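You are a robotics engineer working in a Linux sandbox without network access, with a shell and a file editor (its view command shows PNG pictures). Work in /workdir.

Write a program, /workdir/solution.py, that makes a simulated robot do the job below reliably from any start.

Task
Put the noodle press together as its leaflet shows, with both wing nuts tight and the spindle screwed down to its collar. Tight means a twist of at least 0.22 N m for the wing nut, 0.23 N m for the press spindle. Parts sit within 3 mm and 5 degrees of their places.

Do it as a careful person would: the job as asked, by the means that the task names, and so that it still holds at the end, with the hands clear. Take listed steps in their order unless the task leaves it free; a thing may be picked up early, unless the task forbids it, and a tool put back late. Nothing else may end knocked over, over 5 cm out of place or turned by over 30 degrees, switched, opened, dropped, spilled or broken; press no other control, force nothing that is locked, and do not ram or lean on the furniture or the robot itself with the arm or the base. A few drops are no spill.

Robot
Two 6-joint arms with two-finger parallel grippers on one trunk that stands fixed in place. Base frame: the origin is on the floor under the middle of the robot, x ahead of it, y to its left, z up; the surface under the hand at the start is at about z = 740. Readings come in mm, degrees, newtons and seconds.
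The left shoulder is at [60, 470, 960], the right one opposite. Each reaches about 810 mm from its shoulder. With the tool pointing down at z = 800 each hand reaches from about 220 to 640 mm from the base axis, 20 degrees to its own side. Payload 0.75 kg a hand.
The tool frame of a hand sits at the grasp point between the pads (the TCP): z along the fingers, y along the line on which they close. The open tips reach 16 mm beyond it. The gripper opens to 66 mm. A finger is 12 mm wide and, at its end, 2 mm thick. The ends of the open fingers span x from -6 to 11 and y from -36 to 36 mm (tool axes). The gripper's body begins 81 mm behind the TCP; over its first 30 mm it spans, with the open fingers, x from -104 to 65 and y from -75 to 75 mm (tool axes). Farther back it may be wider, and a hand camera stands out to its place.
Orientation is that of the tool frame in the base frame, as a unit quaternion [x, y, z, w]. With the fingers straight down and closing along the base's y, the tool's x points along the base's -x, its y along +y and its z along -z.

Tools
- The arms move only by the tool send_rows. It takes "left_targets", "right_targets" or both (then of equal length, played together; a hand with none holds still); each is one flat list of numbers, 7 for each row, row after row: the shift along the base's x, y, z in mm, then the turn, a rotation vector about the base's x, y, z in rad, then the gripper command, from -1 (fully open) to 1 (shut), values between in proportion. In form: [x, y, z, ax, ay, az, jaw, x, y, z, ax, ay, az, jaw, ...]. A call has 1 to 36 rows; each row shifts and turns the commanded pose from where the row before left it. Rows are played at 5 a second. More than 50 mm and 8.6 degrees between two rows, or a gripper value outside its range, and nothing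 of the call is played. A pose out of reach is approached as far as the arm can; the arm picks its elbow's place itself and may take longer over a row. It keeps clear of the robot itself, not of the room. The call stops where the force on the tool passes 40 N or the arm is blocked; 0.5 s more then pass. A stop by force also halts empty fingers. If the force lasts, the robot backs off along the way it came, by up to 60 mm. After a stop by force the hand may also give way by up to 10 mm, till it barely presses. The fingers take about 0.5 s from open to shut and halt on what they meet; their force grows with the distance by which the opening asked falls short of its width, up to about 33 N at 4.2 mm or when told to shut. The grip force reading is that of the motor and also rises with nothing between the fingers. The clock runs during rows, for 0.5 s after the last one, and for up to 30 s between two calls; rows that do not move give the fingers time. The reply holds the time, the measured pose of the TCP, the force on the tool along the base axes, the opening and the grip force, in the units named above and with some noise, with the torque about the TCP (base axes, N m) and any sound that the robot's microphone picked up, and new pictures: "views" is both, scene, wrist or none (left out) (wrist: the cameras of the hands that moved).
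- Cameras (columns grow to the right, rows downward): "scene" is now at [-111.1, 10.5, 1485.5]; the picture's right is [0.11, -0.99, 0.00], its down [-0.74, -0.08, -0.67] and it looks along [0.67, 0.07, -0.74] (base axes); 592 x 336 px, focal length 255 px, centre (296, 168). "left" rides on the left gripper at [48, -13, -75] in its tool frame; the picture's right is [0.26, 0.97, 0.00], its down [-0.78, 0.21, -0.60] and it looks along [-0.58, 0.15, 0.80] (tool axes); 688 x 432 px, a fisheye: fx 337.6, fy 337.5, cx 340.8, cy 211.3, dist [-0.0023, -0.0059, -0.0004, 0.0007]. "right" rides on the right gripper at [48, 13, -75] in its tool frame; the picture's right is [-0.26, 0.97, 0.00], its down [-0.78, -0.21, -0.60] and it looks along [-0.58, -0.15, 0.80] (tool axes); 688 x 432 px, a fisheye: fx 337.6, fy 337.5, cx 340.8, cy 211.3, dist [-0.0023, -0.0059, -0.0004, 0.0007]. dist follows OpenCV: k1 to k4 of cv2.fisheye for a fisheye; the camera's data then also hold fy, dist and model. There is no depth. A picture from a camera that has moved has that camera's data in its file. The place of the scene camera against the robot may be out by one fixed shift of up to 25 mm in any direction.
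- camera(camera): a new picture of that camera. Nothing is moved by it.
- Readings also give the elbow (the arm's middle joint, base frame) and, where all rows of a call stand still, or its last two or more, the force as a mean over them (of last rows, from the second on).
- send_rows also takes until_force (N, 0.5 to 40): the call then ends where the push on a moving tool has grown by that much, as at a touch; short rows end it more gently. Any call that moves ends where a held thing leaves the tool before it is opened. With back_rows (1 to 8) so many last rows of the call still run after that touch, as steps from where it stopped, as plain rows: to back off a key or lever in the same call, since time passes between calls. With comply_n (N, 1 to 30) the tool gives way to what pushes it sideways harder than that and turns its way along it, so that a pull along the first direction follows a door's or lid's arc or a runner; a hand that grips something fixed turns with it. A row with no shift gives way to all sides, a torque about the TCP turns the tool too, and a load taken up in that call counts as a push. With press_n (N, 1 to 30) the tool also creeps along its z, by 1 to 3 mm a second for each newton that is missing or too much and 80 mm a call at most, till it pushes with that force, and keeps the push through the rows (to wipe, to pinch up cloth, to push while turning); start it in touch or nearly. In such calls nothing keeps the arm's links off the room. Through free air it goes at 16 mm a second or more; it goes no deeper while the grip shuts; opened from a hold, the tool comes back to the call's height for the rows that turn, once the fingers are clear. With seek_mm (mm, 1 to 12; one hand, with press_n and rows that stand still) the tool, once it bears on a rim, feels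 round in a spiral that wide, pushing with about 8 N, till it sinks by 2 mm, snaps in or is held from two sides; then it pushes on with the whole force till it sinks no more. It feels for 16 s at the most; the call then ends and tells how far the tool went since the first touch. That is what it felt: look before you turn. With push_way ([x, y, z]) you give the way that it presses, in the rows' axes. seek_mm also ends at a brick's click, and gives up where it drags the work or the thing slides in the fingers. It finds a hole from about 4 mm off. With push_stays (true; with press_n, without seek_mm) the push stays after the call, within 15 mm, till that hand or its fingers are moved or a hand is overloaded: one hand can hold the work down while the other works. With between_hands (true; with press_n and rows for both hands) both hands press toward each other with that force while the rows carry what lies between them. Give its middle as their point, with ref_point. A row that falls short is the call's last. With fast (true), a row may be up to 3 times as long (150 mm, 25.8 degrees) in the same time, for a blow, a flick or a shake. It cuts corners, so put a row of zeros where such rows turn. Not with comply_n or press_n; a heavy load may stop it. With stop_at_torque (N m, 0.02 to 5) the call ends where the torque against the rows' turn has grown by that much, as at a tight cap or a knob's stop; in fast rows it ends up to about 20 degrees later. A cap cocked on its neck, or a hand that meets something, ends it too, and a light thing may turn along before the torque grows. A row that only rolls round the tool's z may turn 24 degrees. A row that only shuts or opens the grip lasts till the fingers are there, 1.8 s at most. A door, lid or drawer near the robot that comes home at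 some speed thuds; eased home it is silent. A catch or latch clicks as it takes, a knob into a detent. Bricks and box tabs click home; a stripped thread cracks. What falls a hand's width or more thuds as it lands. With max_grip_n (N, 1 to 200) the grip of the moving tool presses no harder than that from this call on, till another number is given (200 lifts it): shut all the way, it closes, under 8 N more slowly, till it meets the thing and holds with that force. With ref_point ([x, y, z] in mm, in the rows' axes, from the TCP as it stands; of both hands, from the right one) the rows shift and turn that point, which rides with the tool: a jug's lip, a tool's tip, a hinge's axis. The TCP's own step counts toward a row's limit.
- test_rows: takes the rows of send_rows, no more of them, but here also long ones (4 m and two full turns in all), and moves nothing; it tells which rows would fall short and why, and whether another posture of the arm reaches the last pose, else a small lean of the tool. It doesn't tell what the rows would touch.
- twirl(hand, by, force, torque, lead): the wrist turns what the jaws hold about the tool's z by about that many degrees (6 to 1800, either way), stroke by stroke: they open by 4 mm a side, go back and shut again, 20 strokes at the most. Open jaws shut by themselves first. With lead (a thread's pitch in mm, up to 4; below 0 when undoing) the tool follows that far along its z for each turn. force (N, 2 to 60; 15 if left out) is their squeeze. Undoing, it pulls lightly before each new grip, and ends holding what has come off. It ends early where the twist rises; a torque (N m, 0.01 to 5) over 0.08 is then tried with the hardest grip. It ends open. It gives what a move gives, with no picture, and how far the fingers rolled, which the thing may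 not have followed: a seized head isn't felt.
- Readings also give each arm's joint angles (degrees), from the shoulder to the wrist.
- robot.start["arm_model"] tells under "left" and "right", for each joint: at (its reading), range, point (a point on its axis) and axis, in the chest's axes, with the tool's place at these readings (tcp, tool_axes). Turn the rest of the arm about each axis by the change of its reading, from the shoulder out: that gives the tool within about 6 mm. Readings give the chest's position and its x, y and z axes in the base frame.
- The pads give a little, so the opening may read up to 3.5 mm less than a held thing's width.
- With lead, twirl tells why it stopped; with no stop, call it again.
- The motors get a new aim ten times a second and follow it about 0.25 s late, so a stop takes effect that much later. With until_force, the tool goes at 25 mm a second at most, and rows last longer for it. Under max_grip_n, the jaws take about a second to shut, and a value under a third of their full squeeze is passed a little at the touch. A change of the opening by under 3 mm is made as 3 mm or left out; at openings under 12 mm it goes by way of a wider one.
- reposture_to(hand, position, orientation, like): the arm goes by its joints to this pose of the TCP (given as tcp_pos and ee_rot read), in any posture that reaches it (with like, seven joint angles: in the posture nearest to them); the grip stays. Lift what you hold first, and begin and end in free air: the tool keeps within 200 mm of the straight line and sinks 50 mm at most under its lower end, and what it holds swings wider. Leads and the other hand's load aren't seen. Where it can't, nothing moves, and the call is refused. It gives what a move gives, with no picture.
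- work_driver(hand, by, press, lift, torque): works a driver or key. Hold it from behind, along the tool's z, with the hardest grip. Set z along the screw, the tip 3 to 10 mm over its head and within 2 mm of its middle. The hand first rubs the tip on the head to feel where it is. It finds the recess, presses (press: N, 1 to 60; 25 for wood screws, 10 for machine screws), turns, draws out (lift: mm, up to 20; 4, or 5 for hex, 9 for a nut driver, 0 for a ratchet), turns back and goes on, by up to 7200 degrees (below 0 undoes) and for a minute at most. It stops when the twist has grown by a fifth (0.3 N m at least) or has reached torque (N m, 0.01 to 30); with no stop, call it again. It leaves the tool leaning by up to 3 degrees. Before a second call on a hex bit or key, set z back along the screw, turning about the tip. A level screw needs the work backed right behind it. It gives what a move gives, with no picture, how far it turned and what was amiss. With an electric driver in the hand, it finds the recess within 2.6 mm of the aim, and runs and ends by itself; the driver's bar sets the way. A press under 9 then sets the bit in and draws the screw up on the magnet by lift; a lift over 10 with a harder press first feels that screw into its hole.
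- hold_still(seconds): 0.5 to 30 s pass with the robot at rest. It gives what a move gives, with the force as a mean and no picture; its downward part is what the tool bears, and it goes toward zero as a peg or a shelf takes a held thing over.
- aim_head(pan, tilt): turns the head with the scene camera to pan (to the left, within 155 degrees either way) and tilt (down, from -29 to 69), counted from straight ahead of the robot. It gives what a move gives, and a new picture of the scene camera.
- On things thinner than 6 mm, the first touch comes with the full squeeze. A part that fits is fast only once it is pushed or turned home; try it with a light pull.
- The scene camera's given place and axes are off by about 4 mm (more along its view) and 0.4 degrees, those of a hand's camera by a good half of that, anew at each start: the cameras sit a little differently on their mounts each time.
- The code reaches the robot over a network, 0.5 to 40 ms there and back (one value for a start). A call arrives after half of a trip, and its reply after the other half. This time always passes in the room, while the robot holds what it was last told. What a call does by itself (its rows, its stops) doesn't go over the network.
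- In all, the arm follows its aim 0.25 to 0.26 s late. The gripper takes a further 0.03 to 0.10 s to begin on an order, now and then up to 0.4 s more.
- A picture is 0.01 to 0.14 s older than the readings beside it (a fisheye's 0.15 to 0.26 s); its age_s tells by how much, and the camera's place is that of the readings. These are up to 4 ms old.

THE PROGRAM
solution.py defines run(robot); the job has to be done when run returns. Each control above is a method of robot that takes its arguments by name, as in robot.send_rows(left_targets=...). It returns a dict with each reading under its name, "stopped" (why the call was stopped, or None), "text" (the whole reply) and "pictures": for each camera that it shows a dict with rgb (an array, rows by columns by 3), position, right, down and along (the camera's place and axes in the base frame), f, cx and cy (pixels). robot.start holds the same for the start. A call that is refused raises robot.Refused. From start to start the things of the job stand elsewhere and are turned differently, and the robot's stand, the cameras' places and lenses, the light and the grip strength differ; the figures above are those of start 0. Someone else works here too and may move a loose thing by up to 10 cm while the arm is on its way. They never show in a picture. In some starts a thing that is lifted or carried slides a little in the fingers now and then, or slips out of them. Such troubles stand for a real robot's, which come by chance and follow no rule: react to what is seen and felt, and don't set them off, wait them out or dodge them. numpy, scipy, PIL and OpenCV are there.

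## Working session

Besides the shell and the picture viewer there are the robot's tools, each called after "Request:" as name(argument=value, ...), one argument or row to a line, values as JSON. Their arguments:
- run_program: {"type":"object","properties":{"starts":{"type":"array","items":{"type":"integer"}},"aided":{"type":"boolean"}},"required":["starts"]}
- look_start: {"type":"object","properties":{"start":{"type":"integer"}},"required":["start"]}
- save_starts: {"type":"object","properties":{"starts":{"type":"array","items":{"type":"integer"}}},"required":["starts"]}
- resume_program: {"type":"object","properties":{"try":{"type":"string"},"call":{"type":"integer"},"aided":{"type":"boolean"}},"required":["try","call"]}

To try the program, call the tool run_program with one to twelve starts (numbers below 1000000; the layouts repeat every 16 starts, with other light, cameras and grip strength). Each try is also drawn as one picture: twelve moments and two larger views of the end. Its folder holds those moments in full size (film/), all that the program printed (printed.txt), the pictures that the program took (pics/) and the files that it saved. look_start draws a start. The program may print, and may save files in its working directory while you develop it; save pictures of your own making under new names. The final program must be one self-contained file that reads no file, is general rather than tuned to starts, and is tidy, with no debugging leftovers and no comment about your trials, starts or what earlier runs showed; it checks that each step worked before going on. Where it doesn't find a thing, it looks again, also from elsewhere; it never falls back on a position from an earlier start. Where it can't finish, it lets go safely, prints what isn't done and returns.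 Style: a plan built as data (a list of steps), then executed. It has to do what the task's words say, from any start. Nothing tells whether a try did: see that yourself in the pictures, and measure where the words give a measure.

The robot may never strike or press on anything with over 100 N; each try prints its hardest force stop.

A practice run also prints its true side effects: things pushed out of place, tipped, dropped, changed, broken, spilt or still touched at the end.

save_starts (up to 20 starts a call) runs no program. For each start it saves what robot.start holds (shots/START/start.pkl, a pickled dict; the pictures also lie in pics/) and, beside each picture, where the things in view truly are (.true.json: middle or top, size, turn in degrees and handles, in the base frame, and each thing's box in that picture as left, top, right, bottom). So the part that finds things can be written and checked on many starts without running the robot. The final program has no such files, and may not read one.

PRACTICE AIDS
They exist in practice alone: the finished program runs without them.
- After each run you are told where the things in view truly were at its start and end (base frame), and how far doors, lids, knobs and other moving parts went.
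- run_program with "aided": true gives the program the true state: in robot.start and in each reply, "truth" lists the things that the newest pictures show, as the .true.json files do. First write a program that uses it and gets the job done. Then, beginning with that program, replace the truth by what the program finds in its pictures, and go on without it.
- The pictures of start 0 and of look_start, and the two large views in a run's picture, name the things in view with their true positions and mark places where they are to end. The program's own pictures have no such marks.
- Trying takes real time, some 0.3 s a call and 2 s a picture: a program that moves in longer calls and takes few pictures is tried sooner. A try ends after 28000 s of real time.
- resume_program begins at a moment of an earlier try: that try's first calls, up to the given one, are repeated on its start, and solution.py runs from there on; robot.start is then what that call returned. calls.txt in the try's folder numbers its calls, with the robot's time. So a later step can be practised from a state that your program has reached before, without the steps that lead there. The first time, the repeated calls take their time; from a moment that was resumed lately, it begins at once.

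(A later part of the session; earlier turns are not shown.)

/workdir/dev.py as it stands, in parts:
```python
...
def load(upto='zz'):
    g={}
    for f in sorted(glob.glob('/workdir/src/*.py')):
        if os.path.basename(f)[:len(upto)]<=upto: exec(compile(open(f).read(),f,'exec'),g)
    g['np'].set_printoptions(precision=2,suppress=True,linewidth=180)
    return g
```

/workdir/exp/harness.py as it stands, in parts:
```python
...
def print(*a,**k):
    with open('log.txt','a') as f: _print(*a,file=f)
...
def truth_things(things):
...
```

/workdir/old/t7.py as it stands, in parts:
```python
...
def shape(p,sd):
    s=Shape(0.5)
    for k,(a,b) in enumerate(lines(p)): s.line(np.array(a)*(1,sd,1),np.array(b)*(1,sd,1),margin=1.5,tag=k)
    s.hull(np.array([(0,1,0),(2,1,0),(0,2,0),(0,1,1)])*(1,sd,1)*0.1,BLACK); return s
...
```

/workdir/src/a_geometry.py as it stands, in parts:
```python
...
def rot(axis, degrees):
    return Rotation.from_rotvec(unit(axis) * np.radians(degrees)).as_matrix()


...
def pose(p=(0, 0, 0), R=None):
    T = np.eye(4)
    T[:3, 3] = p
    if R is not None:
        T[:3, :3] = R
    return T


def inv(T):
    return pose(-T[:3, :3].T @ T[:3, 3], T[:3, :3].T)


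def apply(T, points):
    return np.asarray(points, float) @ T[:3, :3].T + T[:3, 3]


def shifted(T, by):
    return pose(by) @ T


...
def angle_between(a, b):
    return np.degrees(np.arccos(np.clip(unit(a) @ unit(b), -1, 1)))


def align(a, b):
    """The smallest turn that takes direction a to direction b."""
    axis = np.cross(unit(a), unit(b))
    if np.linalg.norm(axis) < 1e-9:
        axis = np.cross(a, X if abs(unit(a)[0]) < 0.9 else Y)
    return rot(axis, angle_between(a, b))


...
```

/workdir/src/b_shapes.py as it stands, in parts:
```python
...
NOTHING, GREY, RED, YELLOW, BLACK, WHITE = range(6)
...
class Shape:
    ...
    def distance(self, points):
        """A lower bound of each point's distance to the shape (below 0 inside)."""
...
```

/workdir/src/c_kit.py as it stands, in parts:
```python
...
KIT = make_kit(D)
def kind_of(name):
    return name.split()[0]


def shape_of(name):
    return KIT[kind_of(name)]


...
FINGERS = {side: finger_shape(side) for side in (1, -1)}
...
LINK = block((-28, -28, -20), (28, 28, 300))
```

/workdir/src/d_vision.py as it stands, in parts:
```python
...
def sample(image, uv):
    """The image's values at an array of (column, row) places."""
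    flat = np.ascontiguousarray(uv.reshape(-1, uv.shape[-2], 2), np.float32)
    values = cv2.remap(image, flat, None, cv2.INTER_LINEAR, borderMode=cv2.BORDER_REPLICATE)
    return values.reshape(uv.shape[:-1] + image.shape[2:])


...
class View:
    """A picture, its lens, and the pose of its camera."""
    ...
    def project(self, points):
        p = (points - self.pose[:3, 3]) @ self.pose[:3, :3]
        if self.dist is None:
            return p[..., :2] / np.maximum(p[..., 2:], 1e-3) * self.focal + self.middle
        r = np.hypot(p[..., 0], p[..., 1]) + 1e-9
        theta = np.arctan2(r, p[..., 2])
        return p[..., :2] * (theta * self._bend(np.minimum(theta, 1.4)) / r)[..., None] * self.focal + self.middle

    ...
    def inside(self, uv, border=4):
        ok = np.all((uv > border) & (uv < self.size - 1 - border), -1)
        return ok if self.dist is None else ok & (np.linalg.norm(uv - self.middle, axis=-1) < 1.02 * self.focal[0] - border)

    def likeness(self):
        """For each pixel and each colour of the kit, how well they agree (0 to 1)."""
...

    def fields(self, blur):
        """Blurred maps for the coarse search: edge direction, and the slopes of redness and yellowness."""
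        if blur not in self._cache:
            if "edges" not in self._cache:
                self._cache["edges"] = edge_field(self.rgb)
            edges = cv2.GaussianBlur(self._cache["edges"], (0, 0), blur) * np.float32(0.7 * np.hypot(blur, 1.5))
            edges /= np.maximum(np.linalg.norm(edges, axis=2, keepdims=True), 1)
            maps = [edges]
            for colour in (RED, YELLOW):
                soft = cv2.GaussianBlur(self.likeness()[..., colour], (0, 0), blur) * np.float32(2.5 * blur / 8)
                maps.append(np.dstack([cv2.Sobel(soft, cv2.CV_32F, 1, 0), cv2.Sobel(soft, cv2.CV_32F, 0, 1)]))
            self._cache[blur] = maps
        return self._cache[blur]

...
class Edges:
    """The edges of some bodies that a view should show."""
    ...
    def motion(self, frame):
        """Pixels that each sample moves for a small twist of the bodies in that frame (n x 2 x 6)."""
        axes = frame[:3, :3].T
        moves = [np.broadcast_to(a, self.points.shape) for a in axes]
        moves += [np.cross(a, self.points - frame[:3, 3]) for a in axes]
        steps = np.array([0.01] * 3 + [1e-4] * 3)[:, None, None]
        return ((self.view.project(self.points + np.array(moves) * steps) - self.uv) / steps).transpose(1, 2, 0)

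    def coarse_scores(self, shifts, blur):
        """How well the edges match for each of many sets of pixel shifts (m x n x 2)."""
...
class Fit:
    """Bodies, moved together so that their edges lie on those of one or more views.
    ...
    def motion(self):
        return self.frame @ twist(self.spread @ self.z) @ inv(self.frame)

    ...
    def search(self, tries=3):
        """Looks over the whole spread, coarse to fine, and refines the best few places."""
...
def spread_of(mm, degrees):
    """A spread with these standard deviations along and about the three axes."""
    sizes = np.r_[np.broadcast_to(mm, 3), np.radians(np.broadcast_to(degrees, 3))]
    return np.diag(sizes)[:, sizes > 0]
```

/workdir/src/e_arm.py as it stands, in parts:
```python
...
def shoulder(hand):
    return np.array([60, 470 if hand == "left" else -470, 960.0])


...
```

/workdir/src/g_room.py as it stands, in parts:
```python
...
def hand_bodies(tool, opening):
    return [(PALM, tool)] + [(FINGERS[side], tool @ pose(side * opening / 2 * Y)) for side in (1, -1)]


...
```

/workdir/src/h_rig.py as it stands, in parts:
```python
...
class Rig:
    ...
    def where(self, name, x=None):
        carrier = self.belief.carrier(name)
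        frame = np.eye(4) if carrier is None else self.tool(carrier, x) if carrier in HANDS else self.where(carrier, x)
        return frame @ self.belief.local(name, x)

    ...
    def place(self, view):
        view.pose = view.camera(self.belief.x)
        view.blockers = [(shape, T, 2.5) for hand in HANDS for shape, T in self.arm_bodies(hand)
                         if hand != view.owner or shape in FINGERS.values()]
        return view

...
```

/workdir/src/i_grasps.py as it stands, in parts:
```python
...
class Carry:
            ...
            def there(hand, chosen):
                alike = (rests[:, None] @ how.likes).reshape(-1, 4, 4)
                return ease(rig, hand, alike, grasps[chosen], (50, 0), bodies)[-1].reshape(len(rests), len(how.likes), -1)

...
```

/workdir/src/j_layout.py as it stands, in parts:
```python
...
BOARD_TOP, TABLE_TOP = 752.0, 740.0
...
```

View /workdir/pics/a.png

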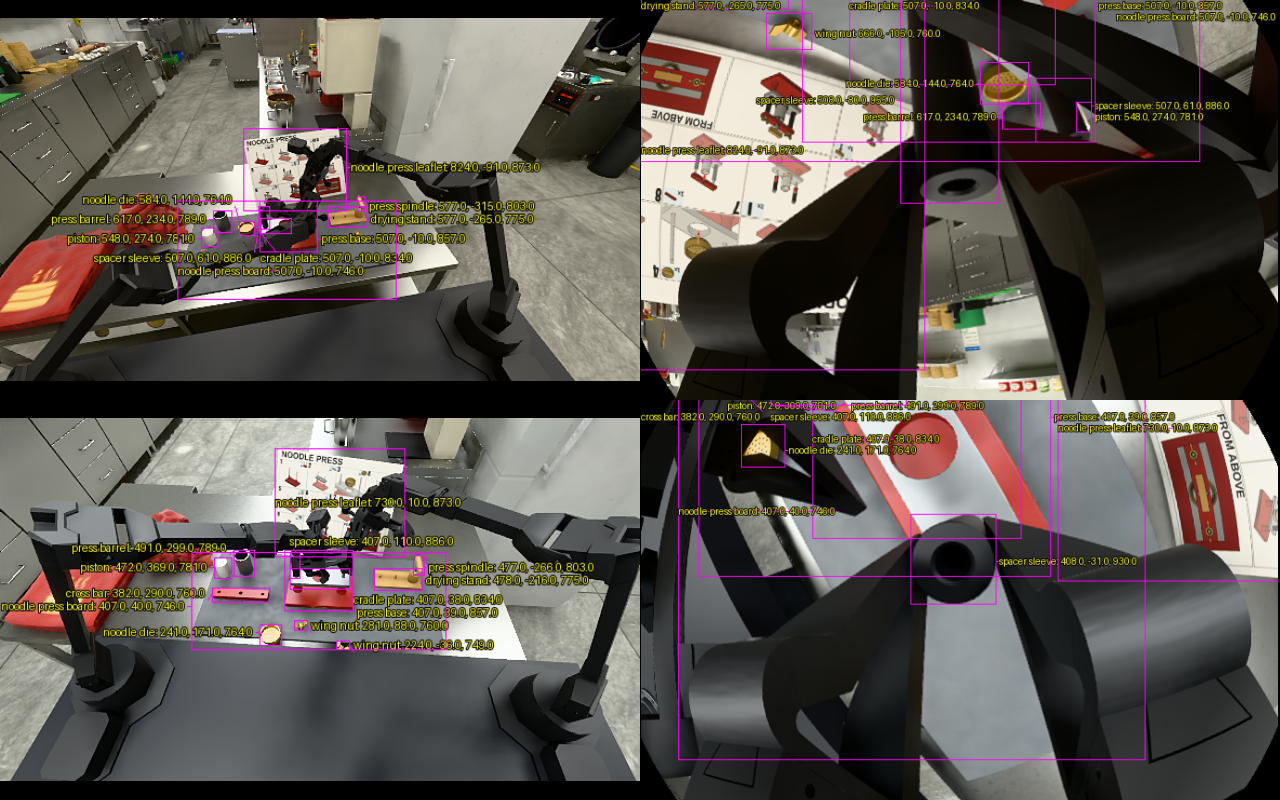

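```bash
cd /workdir && cat dev.py devv.py | head -60; cat > dshots.py <<'E'
import pickle,glob,time
exec(''.join(open(f).read() for f in sorted(glob.glob('/workdir/src/*.py'))))
np.set_printoptions(precision=1,suppress=True,linewidth=200)
H=open('/workdir/exp/harness.py').read(); exec(H[H.index('NAMES='):H.index('DEV=')])
def load(run):
    out=[]
    for s in pickle.load(open('/workdir/runs/%s/shots.pkl'%run,'rb')):
        v=View(s['picture']); v.pose=s['pose']; v.owner=s['owner']; v.tag=s['tag']; v.truth=s['truth']; v.blockers=[]
        for h,((fore,tool),w) in s['arms'].items():
            upper=pose(shoulder(h),align(Z,fore[:3,3]-shoulder(h)))
            v.blockers+=[(sh,T,2.5) for sh,T in hand_bodies(tool,w)+[(LINK,fore),(LINK,upper)] if h!=v.owner or sh in FINGERS.values()]
        out.append(v)
    return out
def drawn(v,bodies,sc=1,box=None):
    im=cv2.resize(np.clip(v.rgb,0,255).astype('uint8')[...,::-1],None,fx=sc,fy=sc,interpolation=cv2.INTER_CUBIC)
    if bodies:
        e=Edges(v,bodies,step=3.0/max(sc/1.5,1))
        for p in e.uv: cv2.circle(im,tuple(int(x) for x in np.rint((p+0.5)*sc-0.5)),0 if sc<2 else 1,(0,255,0),-1)
    if box is not None:
        u,r=box; im=cv2.getRectSubPix(im,(int(2*r*sc),)*2,tuple(map(float,(u+0.5)*sc)))
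    return im if v.owner=='scene' else im[::-1,::-1].copy()
def sheet(ims,cols,path='/workdir/pics/a.png'):
    Hh,W=max(i.shape[0] for i in ims),max(i.shape[1] for i in ims); ims=[np.pad(i,((0,Hh-i.shape[0]),(0,W-i.shape[1]),(0,0))) for i in ims]
    while len(ims)%cols: ims.append(0*ims[0])
    cv2.imwrite(path,np.vstack([np.hstack(ims[i:i+cols]) for i in range(0,len(ims),cols)]))
E
python3 - <<'E'
exec(open('/workdir/dshots.py').read())
V=load('028_start11'); print([v.tag for v in V]); sheet([drawn(v,[]) for v in V[:6]],2)
E
```

```text
# dev helpers: load all src modules into one namespace
import glob,pickle,json,sys,os,time
def load(upto='zz'):
    g={}
    for f in sorted(glob.glob('/workdir/src/*.py')):
        if os.path.basename(f)[:len(upto)]<=upto: exec(compile(open(f).read(),f,'exec'),g)
    g['np'].set_printoptions(precision=2,suppress=True,linewidth=180)
    return g
import dev,pickle,time; G=dev.load(); globals().update(G)
def toolpose(r,h): return pose(r[h+'_tcp_pos'],Rotation.from_quat(r[h+'_ee_rot']).as_matrix())
def mkview(r,h):
    v=View(r['pictures'][h]); v.hand=h; v.read=v.pose.copy(); v.r=r
    if h!='scene':
        v.tool=toolpose(r,h); v.mount=inv(v.tool)@v.pose; v.w=r[h+'_gripper_width']; setpose(v,v.pose)
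    return v
def setpose(v,T):
    v.pose=T
    if v.hand!='scene': v.blockers=[(FINGERS[s],T@inv(v.mount)@pose(s*Y*v.w/2),2.5) for s in(1,-1)]
def truth_bodies(things,K=None):
    K=K or KIT; out={}
    for t in things:
        n={'press base':'base','noodle press board':'board','drying stand':'stand','press spindle':'spindle','spacer sleeve':'sleeve','cradle plate':'cradle','cross bar':'bar','noodle die':'die','press barrel':'barrel','piston':'piston','wing nut':'nut'}.get(t['name'])
        if not n: continue
        c=np.array(t['centre']); yaw=t['yaw']; h=t['size'][2]
        if n in('base','board','stand','cradle','bar','spindle'): yaw+=90
        R=rot(Z,yaw)@rot(X,t['tilt'])
        T=pose(c,R)@pose((0,0,-h/2 if n!='board' else 6))
        if t['tilt']==0 and n!='board': T[2,3]=t['foot_top_z'][0]
        k=n
        while k in out: k+="'"
        out[k]=(K[n],T)
    return out
def draw(v,bodies,others=(),sc=2,box=None,gam=1):
    im=np.clip(v.rgb,0,255)[...,::-1]
    im=cv2.resize(((im/255)**gam*255).astype('uint8'),None,fx=sc,fy=sc,interpolation=cv2.INTER_CUBIC)
    e=Edges(v,bodies,others)
    if len(e):
        off,q=e.match(1.5)
        for p,o,qq in zip(e.uv,off,q):
            cv2.circle(im,tuple(int(x) for x in np.rint((p+0.5)*sc-0.5)),1,(0,255,0) if qq*np.exp(-o*o/2)>0.3 else (255,0,255),-1)
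    if isinstance(box,str) and len(e):
        c=(e.uv.min(0)+e.uv.max(0))/2; r=np.ptp(e.uv,axis=0).max()/2+12; box=np.r_[np.maximum(c-r,0),c+r].astype(int)
    if box is not None and not isinstance(box,str): im=im[int(box[1]*sc):int(box[3]*sc),int(box[0]*sc):int(box[2]*sc)]
    return im if v.hand=='scene' else im[::-1,::-1].copy()
def sheet(ims,cols,size,out='pics/a.png',labels=None):
    r=[]
    for i,a in enumerate(ims):
        k=min(size[0]/a.shape[1],size[1]/a.shape[0]); a=cv2.resize(a,(min(size[0],int(a.shape[1]*k)),min(size[1],int(a.shape[0]*k))),interpolation=cv2.INTER_AREA)
        a=np.pad(a,((0,size[1]-a.shape[0]),(0,size[0]-a.shape[1]),(0,0)))
        if labels: cv2.putText(a,str(labels[i]),(3,14),0,0.45,(0,255,255),1)
        r.append(a)
    while len(r)%cols: r.append(0*r[0])
    cv2.imwrite('/workdir/'+out,np.vstack([np.hstack(r[i:i+cols]) for i in range(0,len(r),cols)]))
['scene', 'survey', 'survey', 'survey', 'survey', 'nut right', 'nut right', 'nut left', 'nut left', 'piston', 'piston']
```

View /workdir/pics/a.png

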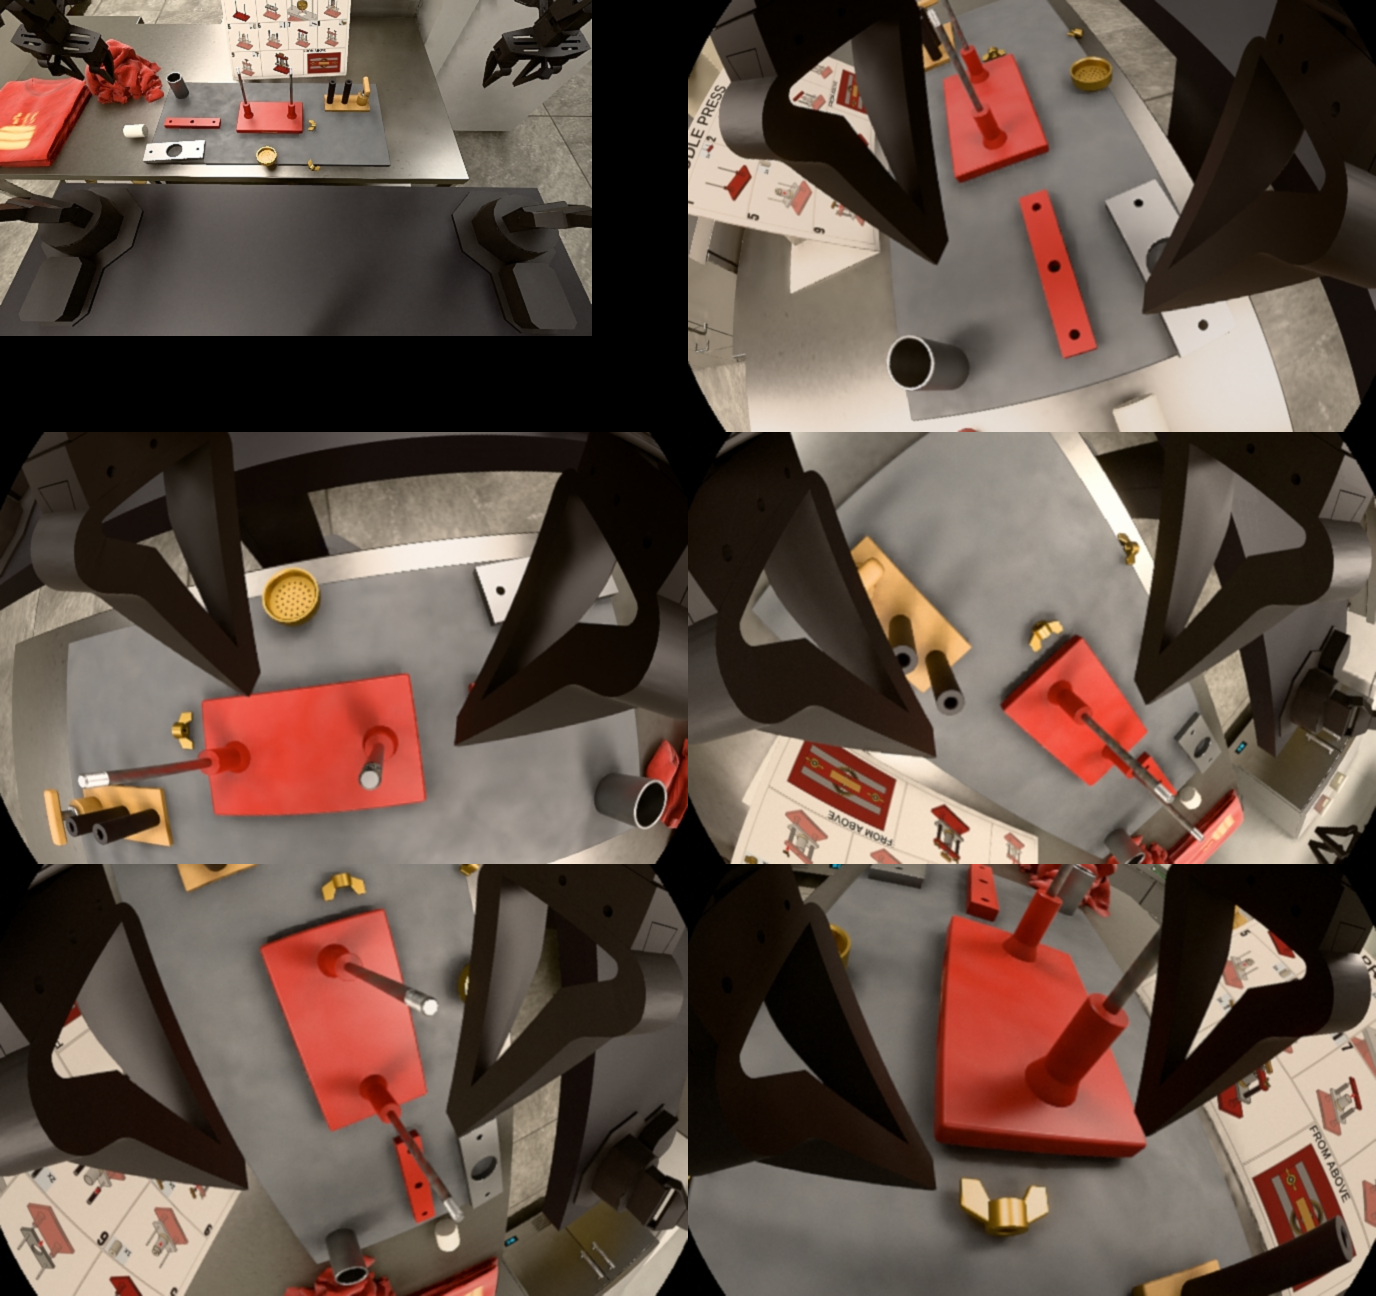

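```bash
cd /workdir && cat > src/j_search.py <<'E'


# ------------------------------------------------------------ finding things
def yawed(turns, step, period=360):
    return [rot(Z, yaw) @ R for R in turns for yaw in np.arange(0, period, step)]


UPRIGHT, ON_SIDE, OVER = np.eye(3), rot(X, 90), rot(X, 180)
LIES = {  # the ways in which each kind of thing may lie
    "base": yawed([UPRIGHT], 10, 180), "stand": yawed([UPRIGHT], 10),
    "cradle": yawed([UPRIGHT], 10, 180), "bar": yawed([UPRIGHT, rot(Y, 90)], 10, 180), "die": [UPRIGHT, OVER],
    "barrel": [UPRIGHT] + yawed([ON_SIDE], 15, 180), "piston": [UPRIGHT] + yawed([ON_SIDE], 15, 180),
    "sleeve": [UPRIGHT] + yawed([ON_SIDE], 12, 180), "spindle": yawed([rot(Y, 95)], 15) + yawed([OVER], 15, 180),
    "nut": yawed([UPRIGHT], 20, 180) + yawed([ON_SIDE @ rot(Z, roll) for roll in (-21, 21)], 20)}


def resting(shape, R, point):
    """The pose of a shape, turned by R, whose middle is over a point and whose underside is level with it."""
    return pose(point - R @ shape.centre + Z * (R[2] @ shape.centre - (shape.corners @ R[2]).min()), R)


def merit(fit):
    return fit.support - 0.3 * fit.expected


def sightings(view, shape, turns, floor, others, count):
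    """The likeliest poses of a shape in a view, with their blur in mm. floor(points) is the height of what it may lie on there."""
    eye, colour = view.pose[:3, 3], shape.solids[0][3]
    scale = view.focal[0] / (1.2 * (eye[2] - BOARD_TOP))
    blur = min((2, 4, 8), key=lambda b: abs(np.log(20 * b / (shape.radius * scale))))
    tile = min(30 * blur, 72)
    pixels = np.stack(np.meshgrid(*(np.arange(tile / 2, size + tile / 4, tile) for size in view.size)), -1).reshape(-1, 2)
    steps = np.linspace(-tile / 2, tile / 2, 1 + int(tile / 1.4 / blur))
    grid = np.stack(np.meshgrid(steps, steps), -1).reshape(-1, 2)
    found = []
    for pixel in pixels:
        rays = view.rays(np.vstack([pixel, pixel + grid]))
        if rays[:, 2].max() > -0.25:
            continue
        places = eye + rays * (BOARD_TOP + shape.centre[2] / 2 - eye[2]) / rays[:, 2:]
        heights = floor(places[1:])
        usable = np.isfinite(heights) & view.inside(pixel + grid)
        if colour in (RED, YELLOW):
            usable &= sample(view.patches(colour, 3 * blur), (pixel + grid)[None])[0] > 0.1
        if not usable.any():
            continue
        middle = np.r_[places[1:][usable, :2].mean(0), heights[usable].max()]
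        moves = np.c_[places[1:, :2], heights][usable] - middle
        for R in turns:
            T = resting(shape, R, middle)
            edges = Edges(view, [(shape, T)], others, 1.5 * blur)
            if len(edges) > 8:
                shifts = np.tensordot(moves, edges.motion(pose(middle))[..., :3], (1, 2))
                score = (edges.coarse_scores(shifts, blur) - 0.2 * edges.weight.sum()) * blur
                found.append((score.max(), shifted(T, moves[score.argmax()])))
    chosen = []
    for _, T in sorted(found, key=lambda f: -f[0])[:20 * count]:
        near = [np.linalg.norm(apply(T, shape.centre) - apply(C, shape.centre)) < 0.5 * shape.radius for C in chosen]
        if sum(near) < 2 and len(chosen) < count:
            chosen.append(T)
    return [(T, blur / scale) for T in chosen]


def fit_resting(views, shape, T, spread, others):
    return Fit(views, [(shape, T)], pose(apply(T, shape.centre)), spread, others).search(2)


def hunt(views, name, floor, others, count=4):
    """Looks for a thing in some views, each of which may be a little out of place. Gives (merit, share, pose), best first."""
    shape, results = shape_of(name), []
    for view in views:
        for T, blur in sightings(view, shape, LIES[kind_of(name)], floor, others, count):
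            fit = fit_resting([view], shape, T, spread_of((blur, blur, 0.5), (1.5, 1.5, 5)), others)
            if fit.share < 0.3 or any(body.distance(apply(inv(P) @ fit.pose, [shape.centre]))[0] < 0 for body, P in others):
                continue
            fits = [fit] + [fit_resting([v], shape, fit.pose, spread_of((3, 3, 1), 1.5), others) for v in views if v is not view]
            share = sum(f.support for f in fits) / (sum(f.expected for f in fits) + 5)
            results.append((sum(map(merit, fits)), share, max(fits, key=merit).pose))
    return sorted(results, key=lambda r: -r[0])
E
python3 - <<'E'
p='/workdir/src/d_vision.py'; s=open(p).read()
s=s.replace('''    def fields(self, blur):''','''    def patches(self, colour, blur):
        """How much of a colour there is round each pixel."""
        if (colour, blur) not in self._cache:
            self._cache[colour, blur] = cv2.GaussianBlur(self.likeness()[..., colour], (0, 0), blur)
        return self._cache[colour, blur]

    def fields(self, blur):''')
open(p,'w').write(s)
E
cat > tdet.py <<'E'
import sys
exec(open('/workdir/dshots.py').read())
for st in sys.argv[2:]:
    V=load('028_start'+st); tt={}
    for v in V: tt.update({k:x for k,x in truth_things(v.truth).items() if not k.startswith('nut')})
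    nuts=[]
    for v in V:
        for t in v.truth:
            if t['name']=='wing nut' and all(np.linalg.norm(np.array(t['centre'])-n)>15 for n in nuts): nuts.append(np.array(t['centre']))
    B=tt['base'][1]; V=V[:5]
    def floor(p):
        q=np.abs(apply(inv(B),p)); return np.where((q[:,0]<170)&(q[:,1]<370),752.,np.where((q[:,0]<230)&(q[:,1]<480),740.,np.nan))
    others=[(KIT['base'],B)]
    for name in sys.argv[1].split(','):
        t=time.time(); R=hunt(V,name,floor,others); sh=shape_of(name)
        truths=nuts if name=='nut' else [apply(tt[name][1],sh.centre)] if name!='stand' else [apply(B@pose((70,-255,0)),sh.centre)]
        d=[min(np.linalg.norm(apply(T,sh.centre)-c) for c in truths) for _,_,T in R]
        bad=[(round(m),round(s,2),apply(T,sh.centre).astype(int).tolist()) for (m,s,T),x in zip(R,d) if x>20][:1]
        print(st,name,'%.0fs'%(time.time()-t),'best %.0f %.2f d=%.1f'%(R[0][0],R[0][1],d[0]) if R else None,'hits',sum(x<8 for x in d),'false',bad,flush=True)
        if R: others.append((sh,R[0][2]))
        if name=='stand': others+=[tt[k] for k in tt if k.startswith(('sleeve','spindle'))]
E
python3 tdet.py stand,bar,cradle,die,barrel,piston,nut,nut 11
```

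```text
11 stand 10s best 81 0.59 d=1.0 hits 6 false [(-56, np.float64(0.1), [255, 116, 762])]
11 bar 11s best 223 0.71 d=1.1 hits 3 false [(56, np.float64(0.4), [432, 366, 759])]
11 cradle 11s best 351 0.78 d=2.5 hits 4 false []
11 die 2s best 104 0.59 d=0.5 hits 6 false []
11 barrel 13s best 183 0.73 d=1.1 hits 4 false [(35, np.float64(0.42), [401, 498, 764])]
11 piston 10s None hits 0 false []
11 nut 14s best 29 0.40 d=1.1 hits 8 false []
11 nut 14s best 11 0.34 d=1.9 hits 5 false []
```

```bash
cd /workdir && cat > t1.py <<'E'
exec(open('/workdir/dshots.py').read())
V=load('028_start11'); tt=truth_things(V[0].truth); sh=KIT['piston']; B=tt['base'][1]
def floor(p):
    q=np.abs(apply(inv(B),p)); return np.where((q[:,0]<170)&(q[:,1]<370),752.,np.where((q[:,0]<230)&(q[:,1]<480),740.,np.nan))
c=apply(tt['piston'][1],sh.centre); ims=[]
for v in V[:5]+V[9:]:
    S=sightings(v,sh,LIES['piston'],floor,[],4)
    f=fit_resting([v],sh,tt['piston'][1],spread_of((3,3,1),3),[])
    print(v.tag,[int(np.linalg.norm(apply(T,sh.centre)-c)) for T,_ in S],'%.2f %.0f'%(f.share,f.expected))
    u=v.project(c)
    if v.inside(u,-20): r=70 if v.tag=='piston' else 35; ims.append(drawn(v,[(sh,f.pose)],140/r,(u,r)))
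sheet(ims,5)
E
python3 t1.py
```

```text
Traceback (most recent call last):
  File "/workdir/t1.py", line 2, in <module>
    V=load('028_start11'); tt=truth_things(V[0].truth); sh=KIT['piston']; B=tt['base'][1]
                                                                            ~~^^^^^^^^
KeyError: 'base'
```

View /workdir/pics/a.png

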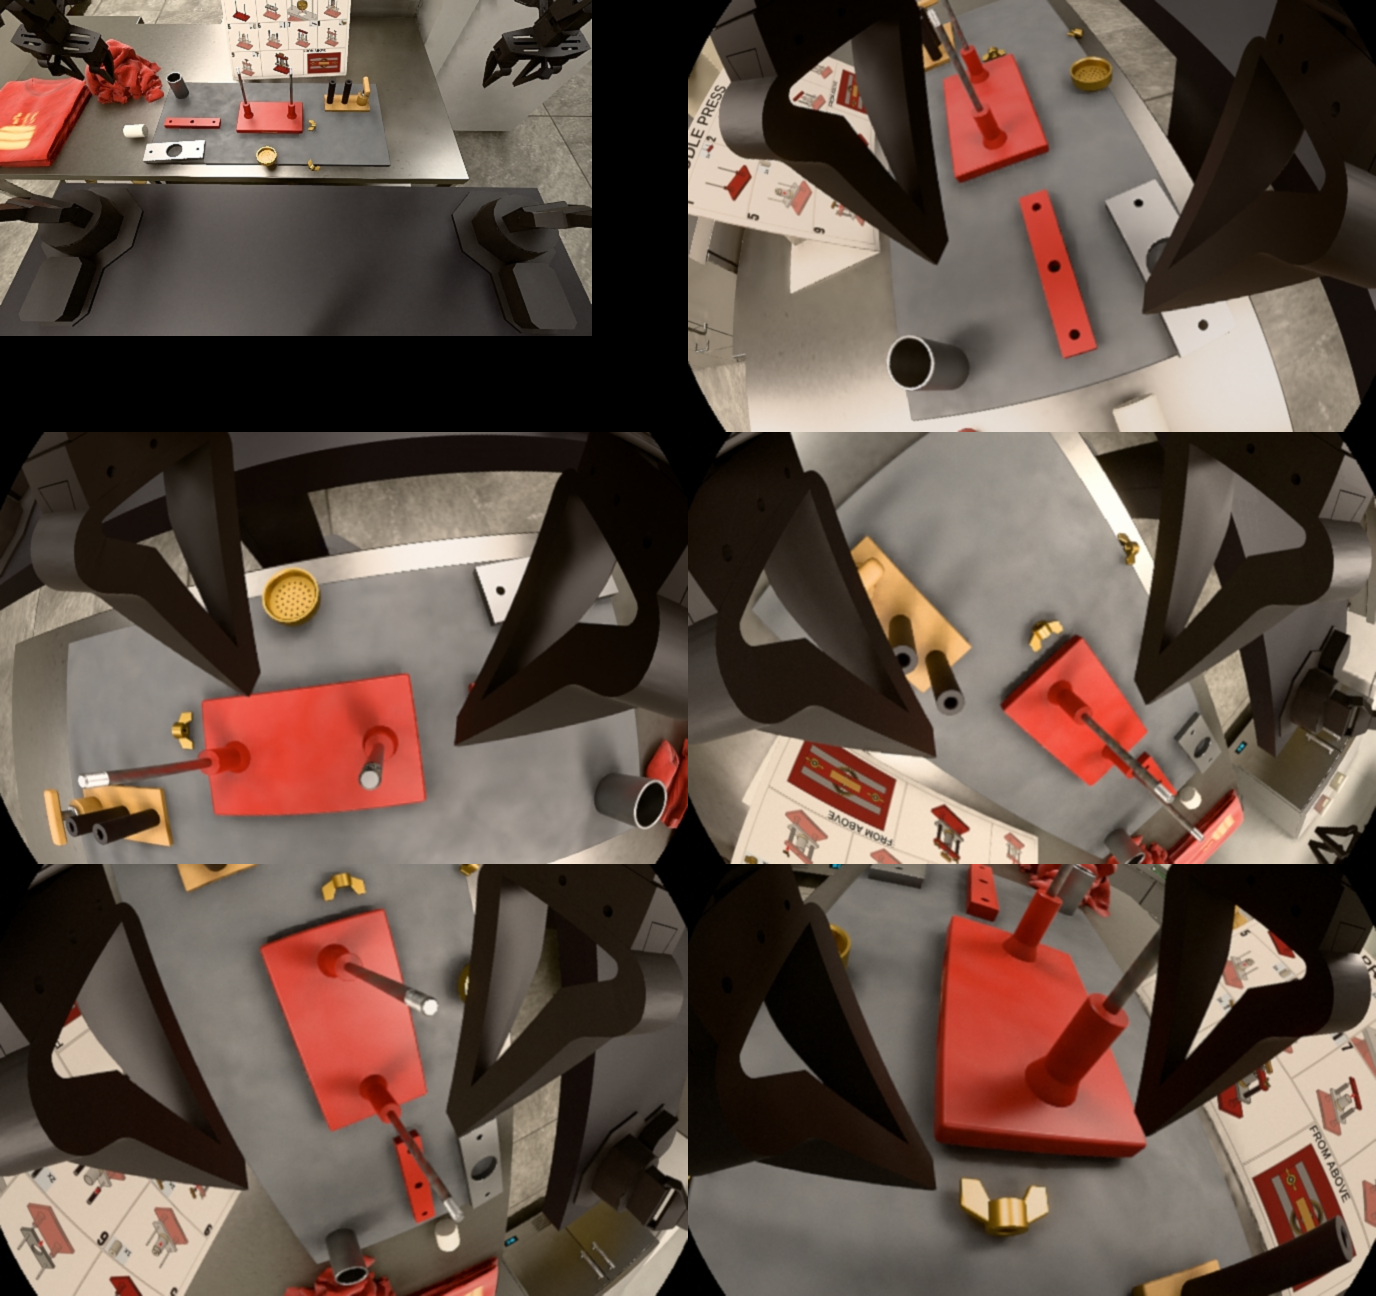

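```bash
cd /workdir && cat >> dshots.py <<'E'
def truths(V):
    tt={}; nuts=[]
    for v in V:
        tt.update({k:x for k,x in truth_things(v.truth).items() if not k.startswith('nut')})
        for t in v.truth:
            if t['name']=='wing nut':
                nuts=[n for n in nuts if np.linalg.norm(np.array(t['centre'])-n['centre'])>15]+[t]
    B=tt['base'][1]
    def floor(p):
        q=np.abs(apply(inv(B),p)); return np.where((q[:,0]<170)&(q[:,1]<370),752.,np.where((q[:,0]<230)&(q[:,1]<480),740.,np.nan))
    return tt,nuts,B,floor
E
cat > t1.py <<'E'
exec(open('/workdir/dshots.py').read())
V=load('028_start11'); tt,nuts,B,floor=truths(V); sh=KIT['piston']
c=apply(tt['piston'][1],sh.centre); ims=[]
for v in V[:5]+V[9:]:
    S=sightings(v,sh,LIES['piston'],floor,[],4)
    f=fit_resting([v],sh,tt['piston'][1],spread_of((3,3,1),3),[])
    print(v.tag,[int(np.linalg.norm(apply(T,sh.centre)-c)) for T,_ in S],'%.2f %.0f'%(f.share,f.expected))
    u=v.project(c)
    if v.inside(u,-20): r=90 if v.tag=='piston' else 35; ims.append(drawn(v,[(sh,f.pose)],120/r,(u,r)))
sheet(ims,6)
E
rm pics/a.png; python3 t1.py
```

```text
scene [7, 7, 208, 214] 0.60 28
survey [212, 117, 119, 211] 0.54 47
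survey [417, 428, 352, 202] 0.00 0
survey [18, 741, 386, 678] 0.45 33
survey [511, 501, 19, 360] 0.42 43
piston [4, 5, 52, 44] 0.57 198
piston [9, 6, 100, 65] 0.52 128
```

View /workdir/pics/a.png

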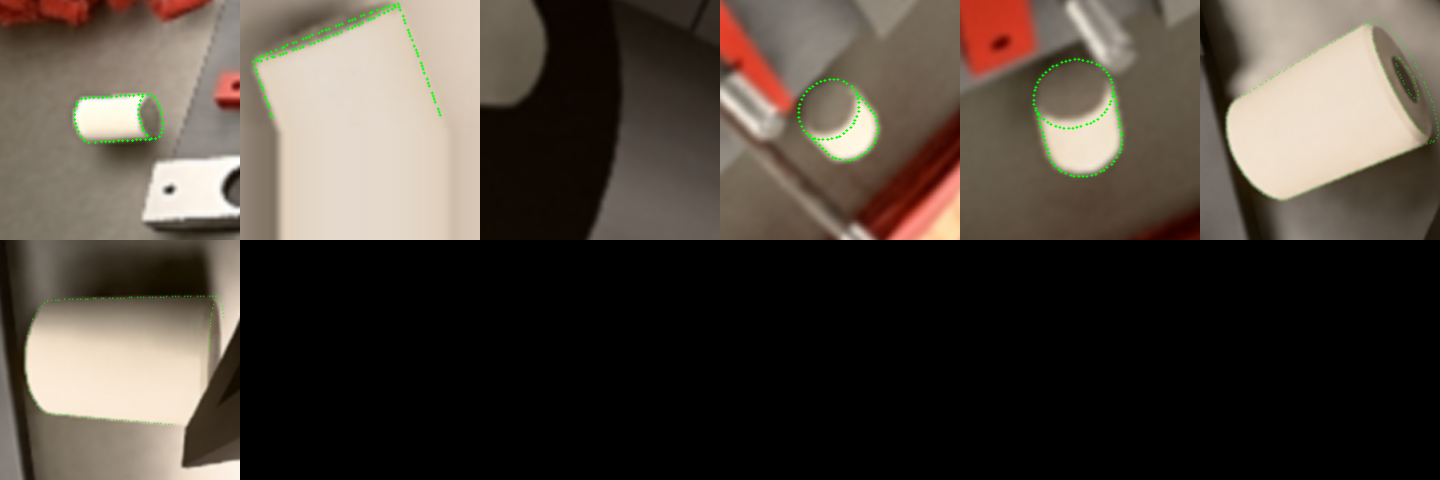

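```bash
cd /workdir && cat > t1.py <<'E'
exec(open('/workdir/dshots.py').read())
ims=[]
for st,tag,name in (('11','piston','piston'),('14','die','die'),('3','nut','nut'),('11','nut','nut'),('15','nut','nut'),('14','nut','nut')):
    V=load('028_start'+st); tt,nuts,B,floor=truths(V)
    if name=='nut': t=min(nuts,key=lambda t:t['centre'][2]); c=np.array(t['centre']); print(st,t)
    else: c=apply(tt[name][1],KIT[name].centre)
    vs=sorted([v for v in V[5:] if v.tag.startswith(tag)],key=lambda v:np.linalg.norm(v.pose[:3,3]-c))[:2]
    for v in vs:
        r=(45 if name=='nut' else 50)*337/np.linalg.norm(v.pose[:3,3]-c); ims.append(drawn(v,[],160/r,(v.project(c),r)))
sheet(ims,4)
E
rm pics/a.png; python3 t1.py
```

```text
3 {'name': 'wing nut', 'centre': [221.0, 31.0, 748.0], 'size': [40.0, 18.0, 22.0], 'yaw': -109.0, 'tilt': 124, 'foot_top_z': [734.0, 761.0]}
11 {'name': 'wing nut', 'centre': [281.0, -47.0, 750.0], 'size': [40.0, 18.0, 22.0], 'yaw': 60.0, 'tilt': 79, 'foot_top_z': [732.0, 768.0]}
15 {'name': 'wing nut', 'centre': [224.0, -36.0, 749.0], 'size': [40.0, 18.0, 22.0], 'yaw': 63.0, 'tilt': 86, 'foot_top_z': [733.0, 766.0]}
14 {'name': 'wing nut', 'centre': [460.0, -389.0, 750.0], 'size': [40.0, 18.0, 22.0], 'yaw': 97.0, 'tilt': 88, 'foot_top_z': [733.0, 767.0]}
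```

View /workdir/pics/a.png

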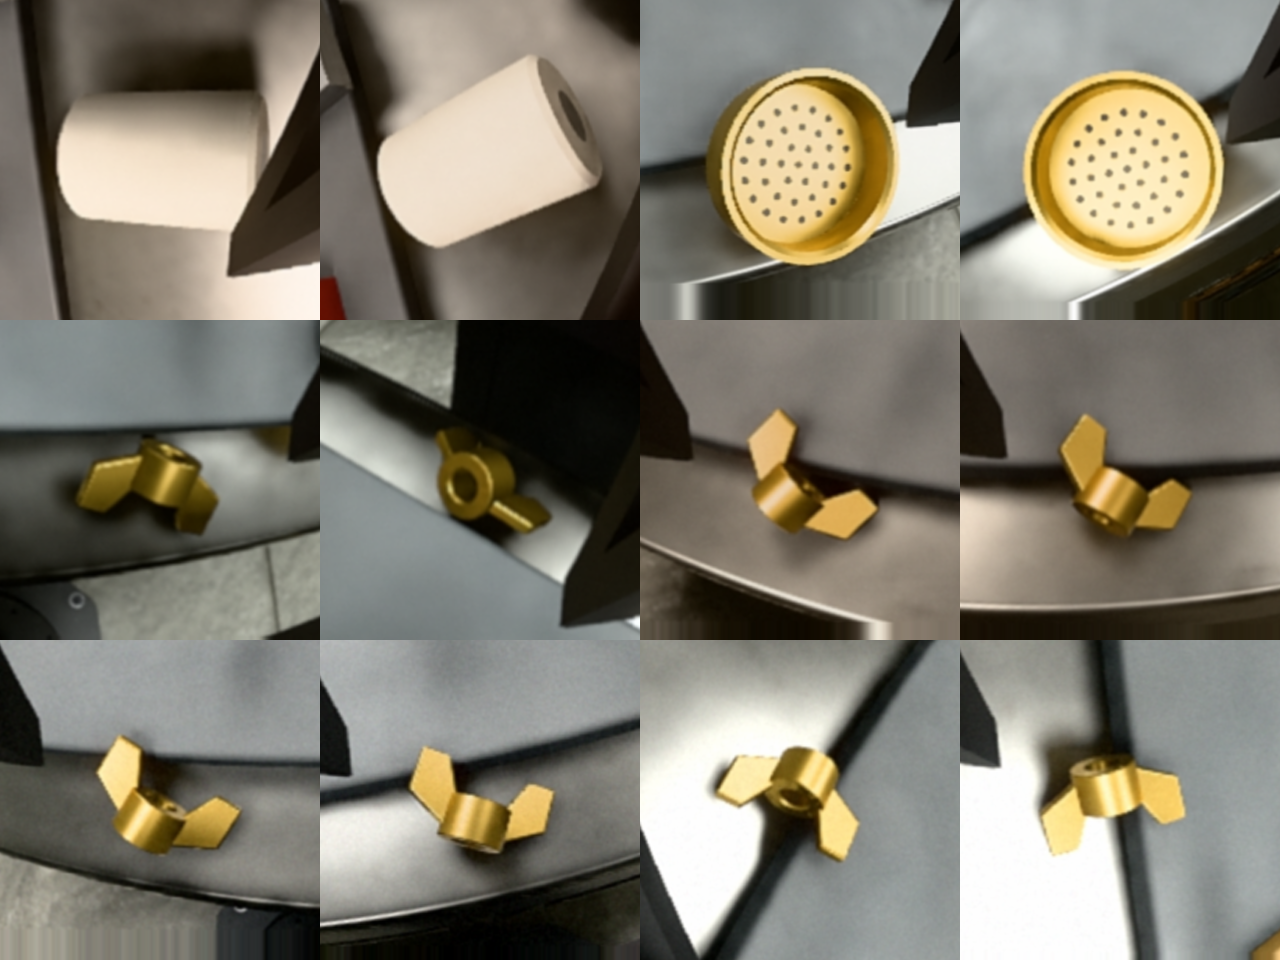

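```bash
cd /workdir && python3 - <<'E'
p='/workdir/src/j_search.py'; s=open(p).read()
a=s.index('def fit_resting')
s=s[:a]+'''def fit_near(views, shape, T, spread, others, tries=2):
    return Fit(views, [(shape, T)], pose(apply(T, shape.centre)), spread, others).search(tries)


def hunt(views, name, floor, others, count=4, askew=0.1):
    """Fits of a thing that lies somewhere in the views, best first. With askew = 1 it may be propped up on something."""
    shape, fits = shape_of(name), []
    for view in views:
        for T, blur in sightings(view, shape, LIES[kind_of(name)], floor, others, count):
            spread = spread_of((blur + 3 * askew, blur + 3 * askew, 6 * askew), np.array([0, 0, 4]) + askew * min(12, 400 / shape.radius))
            fit = fit_near([view], shape, T, spread, others)
            if fit.share > 0.25 and all(body.distance(apply(inv(P) @ fit.pose, [shape.centre]))[0] > 0 for body, P in others):
                fits.append(fit_near(views, shape, fit.pose, spread, others))
    return sorted(fits, key=merit, reverse=True)
'''
open(p,'w').write(s)
E
cat > t1.py <<'E'
exec(open('/workdir/dshots.py').read())
ims=[]; data=[]
for st in '3 11 15 14 10 7 9'.split():
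    V=load('028_start'+st); tt,nuts,B,floor=truths(V)
    for k in range(5,len(V),2):
        vs=V[k:k+2]; name=vs[0].tag.split()[0]; sh=KIT[name]
        if name=='nut': t=min(nuts,key=lambda t:np.linalg.norm(vs[0].project(np.array(t['centre']))-(344,216))+np.linalg.norm(vs[0].pose[:3,3]-t['centre'])); c=np.array(t['centre']); tilt=t['tilt']
        else: c=apply(tt[name][1],sh.centre); tilt=angle_between(tt[name][1][:3,2],Z)
        g=c+(6,-5,0); fl=lambda p:np.where(np.linalg.norm((p-g)[:,:2],axis=1)<20,floor(p),np.nan); t0=time.time()
        F=hunt(vs,name,fl,[(KIT['base'],B)],4,1)
        if not F: print(st,name,'none'); continue
        f=F[0]; print(st,name,'%.0fs'%(time.time()-t0),[round(merit(x)) for x in F[:5]],'%.2f'%f.share,apply(f.pose,sh.centre)-c,'tilt %.0f/%.0f roll %.0f'%(angle_between(f.pose[:3,2],Z),tilt,np.degrees(np.arcsin(f.pose[2,0]))),flush=True)
        v=vs[0]; r=(sh.radius+6)*337/np.linalg.norm(v.pose[:3,3]-c); ims.append(drawn(v,[(sh,f.pose)],110/r,(v.project(c),r))); data.append((st,k,name,f.pose))
pickle.dump(data,open('close.pkl','wb')); sheet(ims,6)
E
rm pics/a.png; python3 t1.py
```

```text
3 nut 3s [63, 63, 62, 62] 0.48 [-0.2 -1.  -1.5] tilt 90/90 roll 1
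3 nut 2s [44] 0.43 [-1.5  1.  -0.8] tilt 125/124 roll -2
11 nut 3s [14, 13, 12, 12] 0.34 [-0.4 -0.7 -1.8] tilt 91/90 roll 2
11 nut 2s [32, 32, 30] 0.40 [-0.7  0.2 -2.8] tilt 80/79 roll 24
11 piston 1s [80, 80, 79, 79, 76] 0.55 [-0.6  4.3 -0.5] tilt 90/91 roll -0
15 nut 2s [80, 80, 79, 77] 0.52 [-1.3  0.9 -1.9] tilt 86/86 roll 20
15 nut 2s [74, 73, 73, 72] 0.52 [-1.  -0.7 -3.1] tilt 90/90 roll -0
14 nut 2s [65, 65, 65] 0.48 [-0.3 -1.7 -1.5] tilt 88/88 roll 23
14 nut 3s [51, 50, 50, 49] 0.46 [ 0.3  1.2 -3.9] tilt 91/90 roll 1
14 die 1s [172, 136, 82, 76, 73] 0.52 [-1.3  0.1 -4. ] tilt 21/25 roll 21
10 nut 2s [73, 72, 72, 71] 0.53 [-0.5 -1.2 -2.2] tilt 91/90 roll -1
10 nut 3s [59, 58, 58, 58] 0.47 [ 0.4 -0.  -3. ] tilt 90/90 roll -0
7 nut 2s [94, 93, 93, 91] 0.58 [ 0.1 -0.5 -1.9] tilt 90/90 roll -1
7 nut 2s [81, 81, 81, 80, -16] 0.60 [-0.1  0.4 -2.8] tilt 90/90 roll -1
9 nut 2s [70, 70, 69, 69] 0.51 [ 0.1  0.3 -2.2] tilt 90/90 roll -3
9 nut 2s [84, 83, 83, 82] 0.57 [-1.4 -0.7 -3.9] tilt 90/90 roll -1
```

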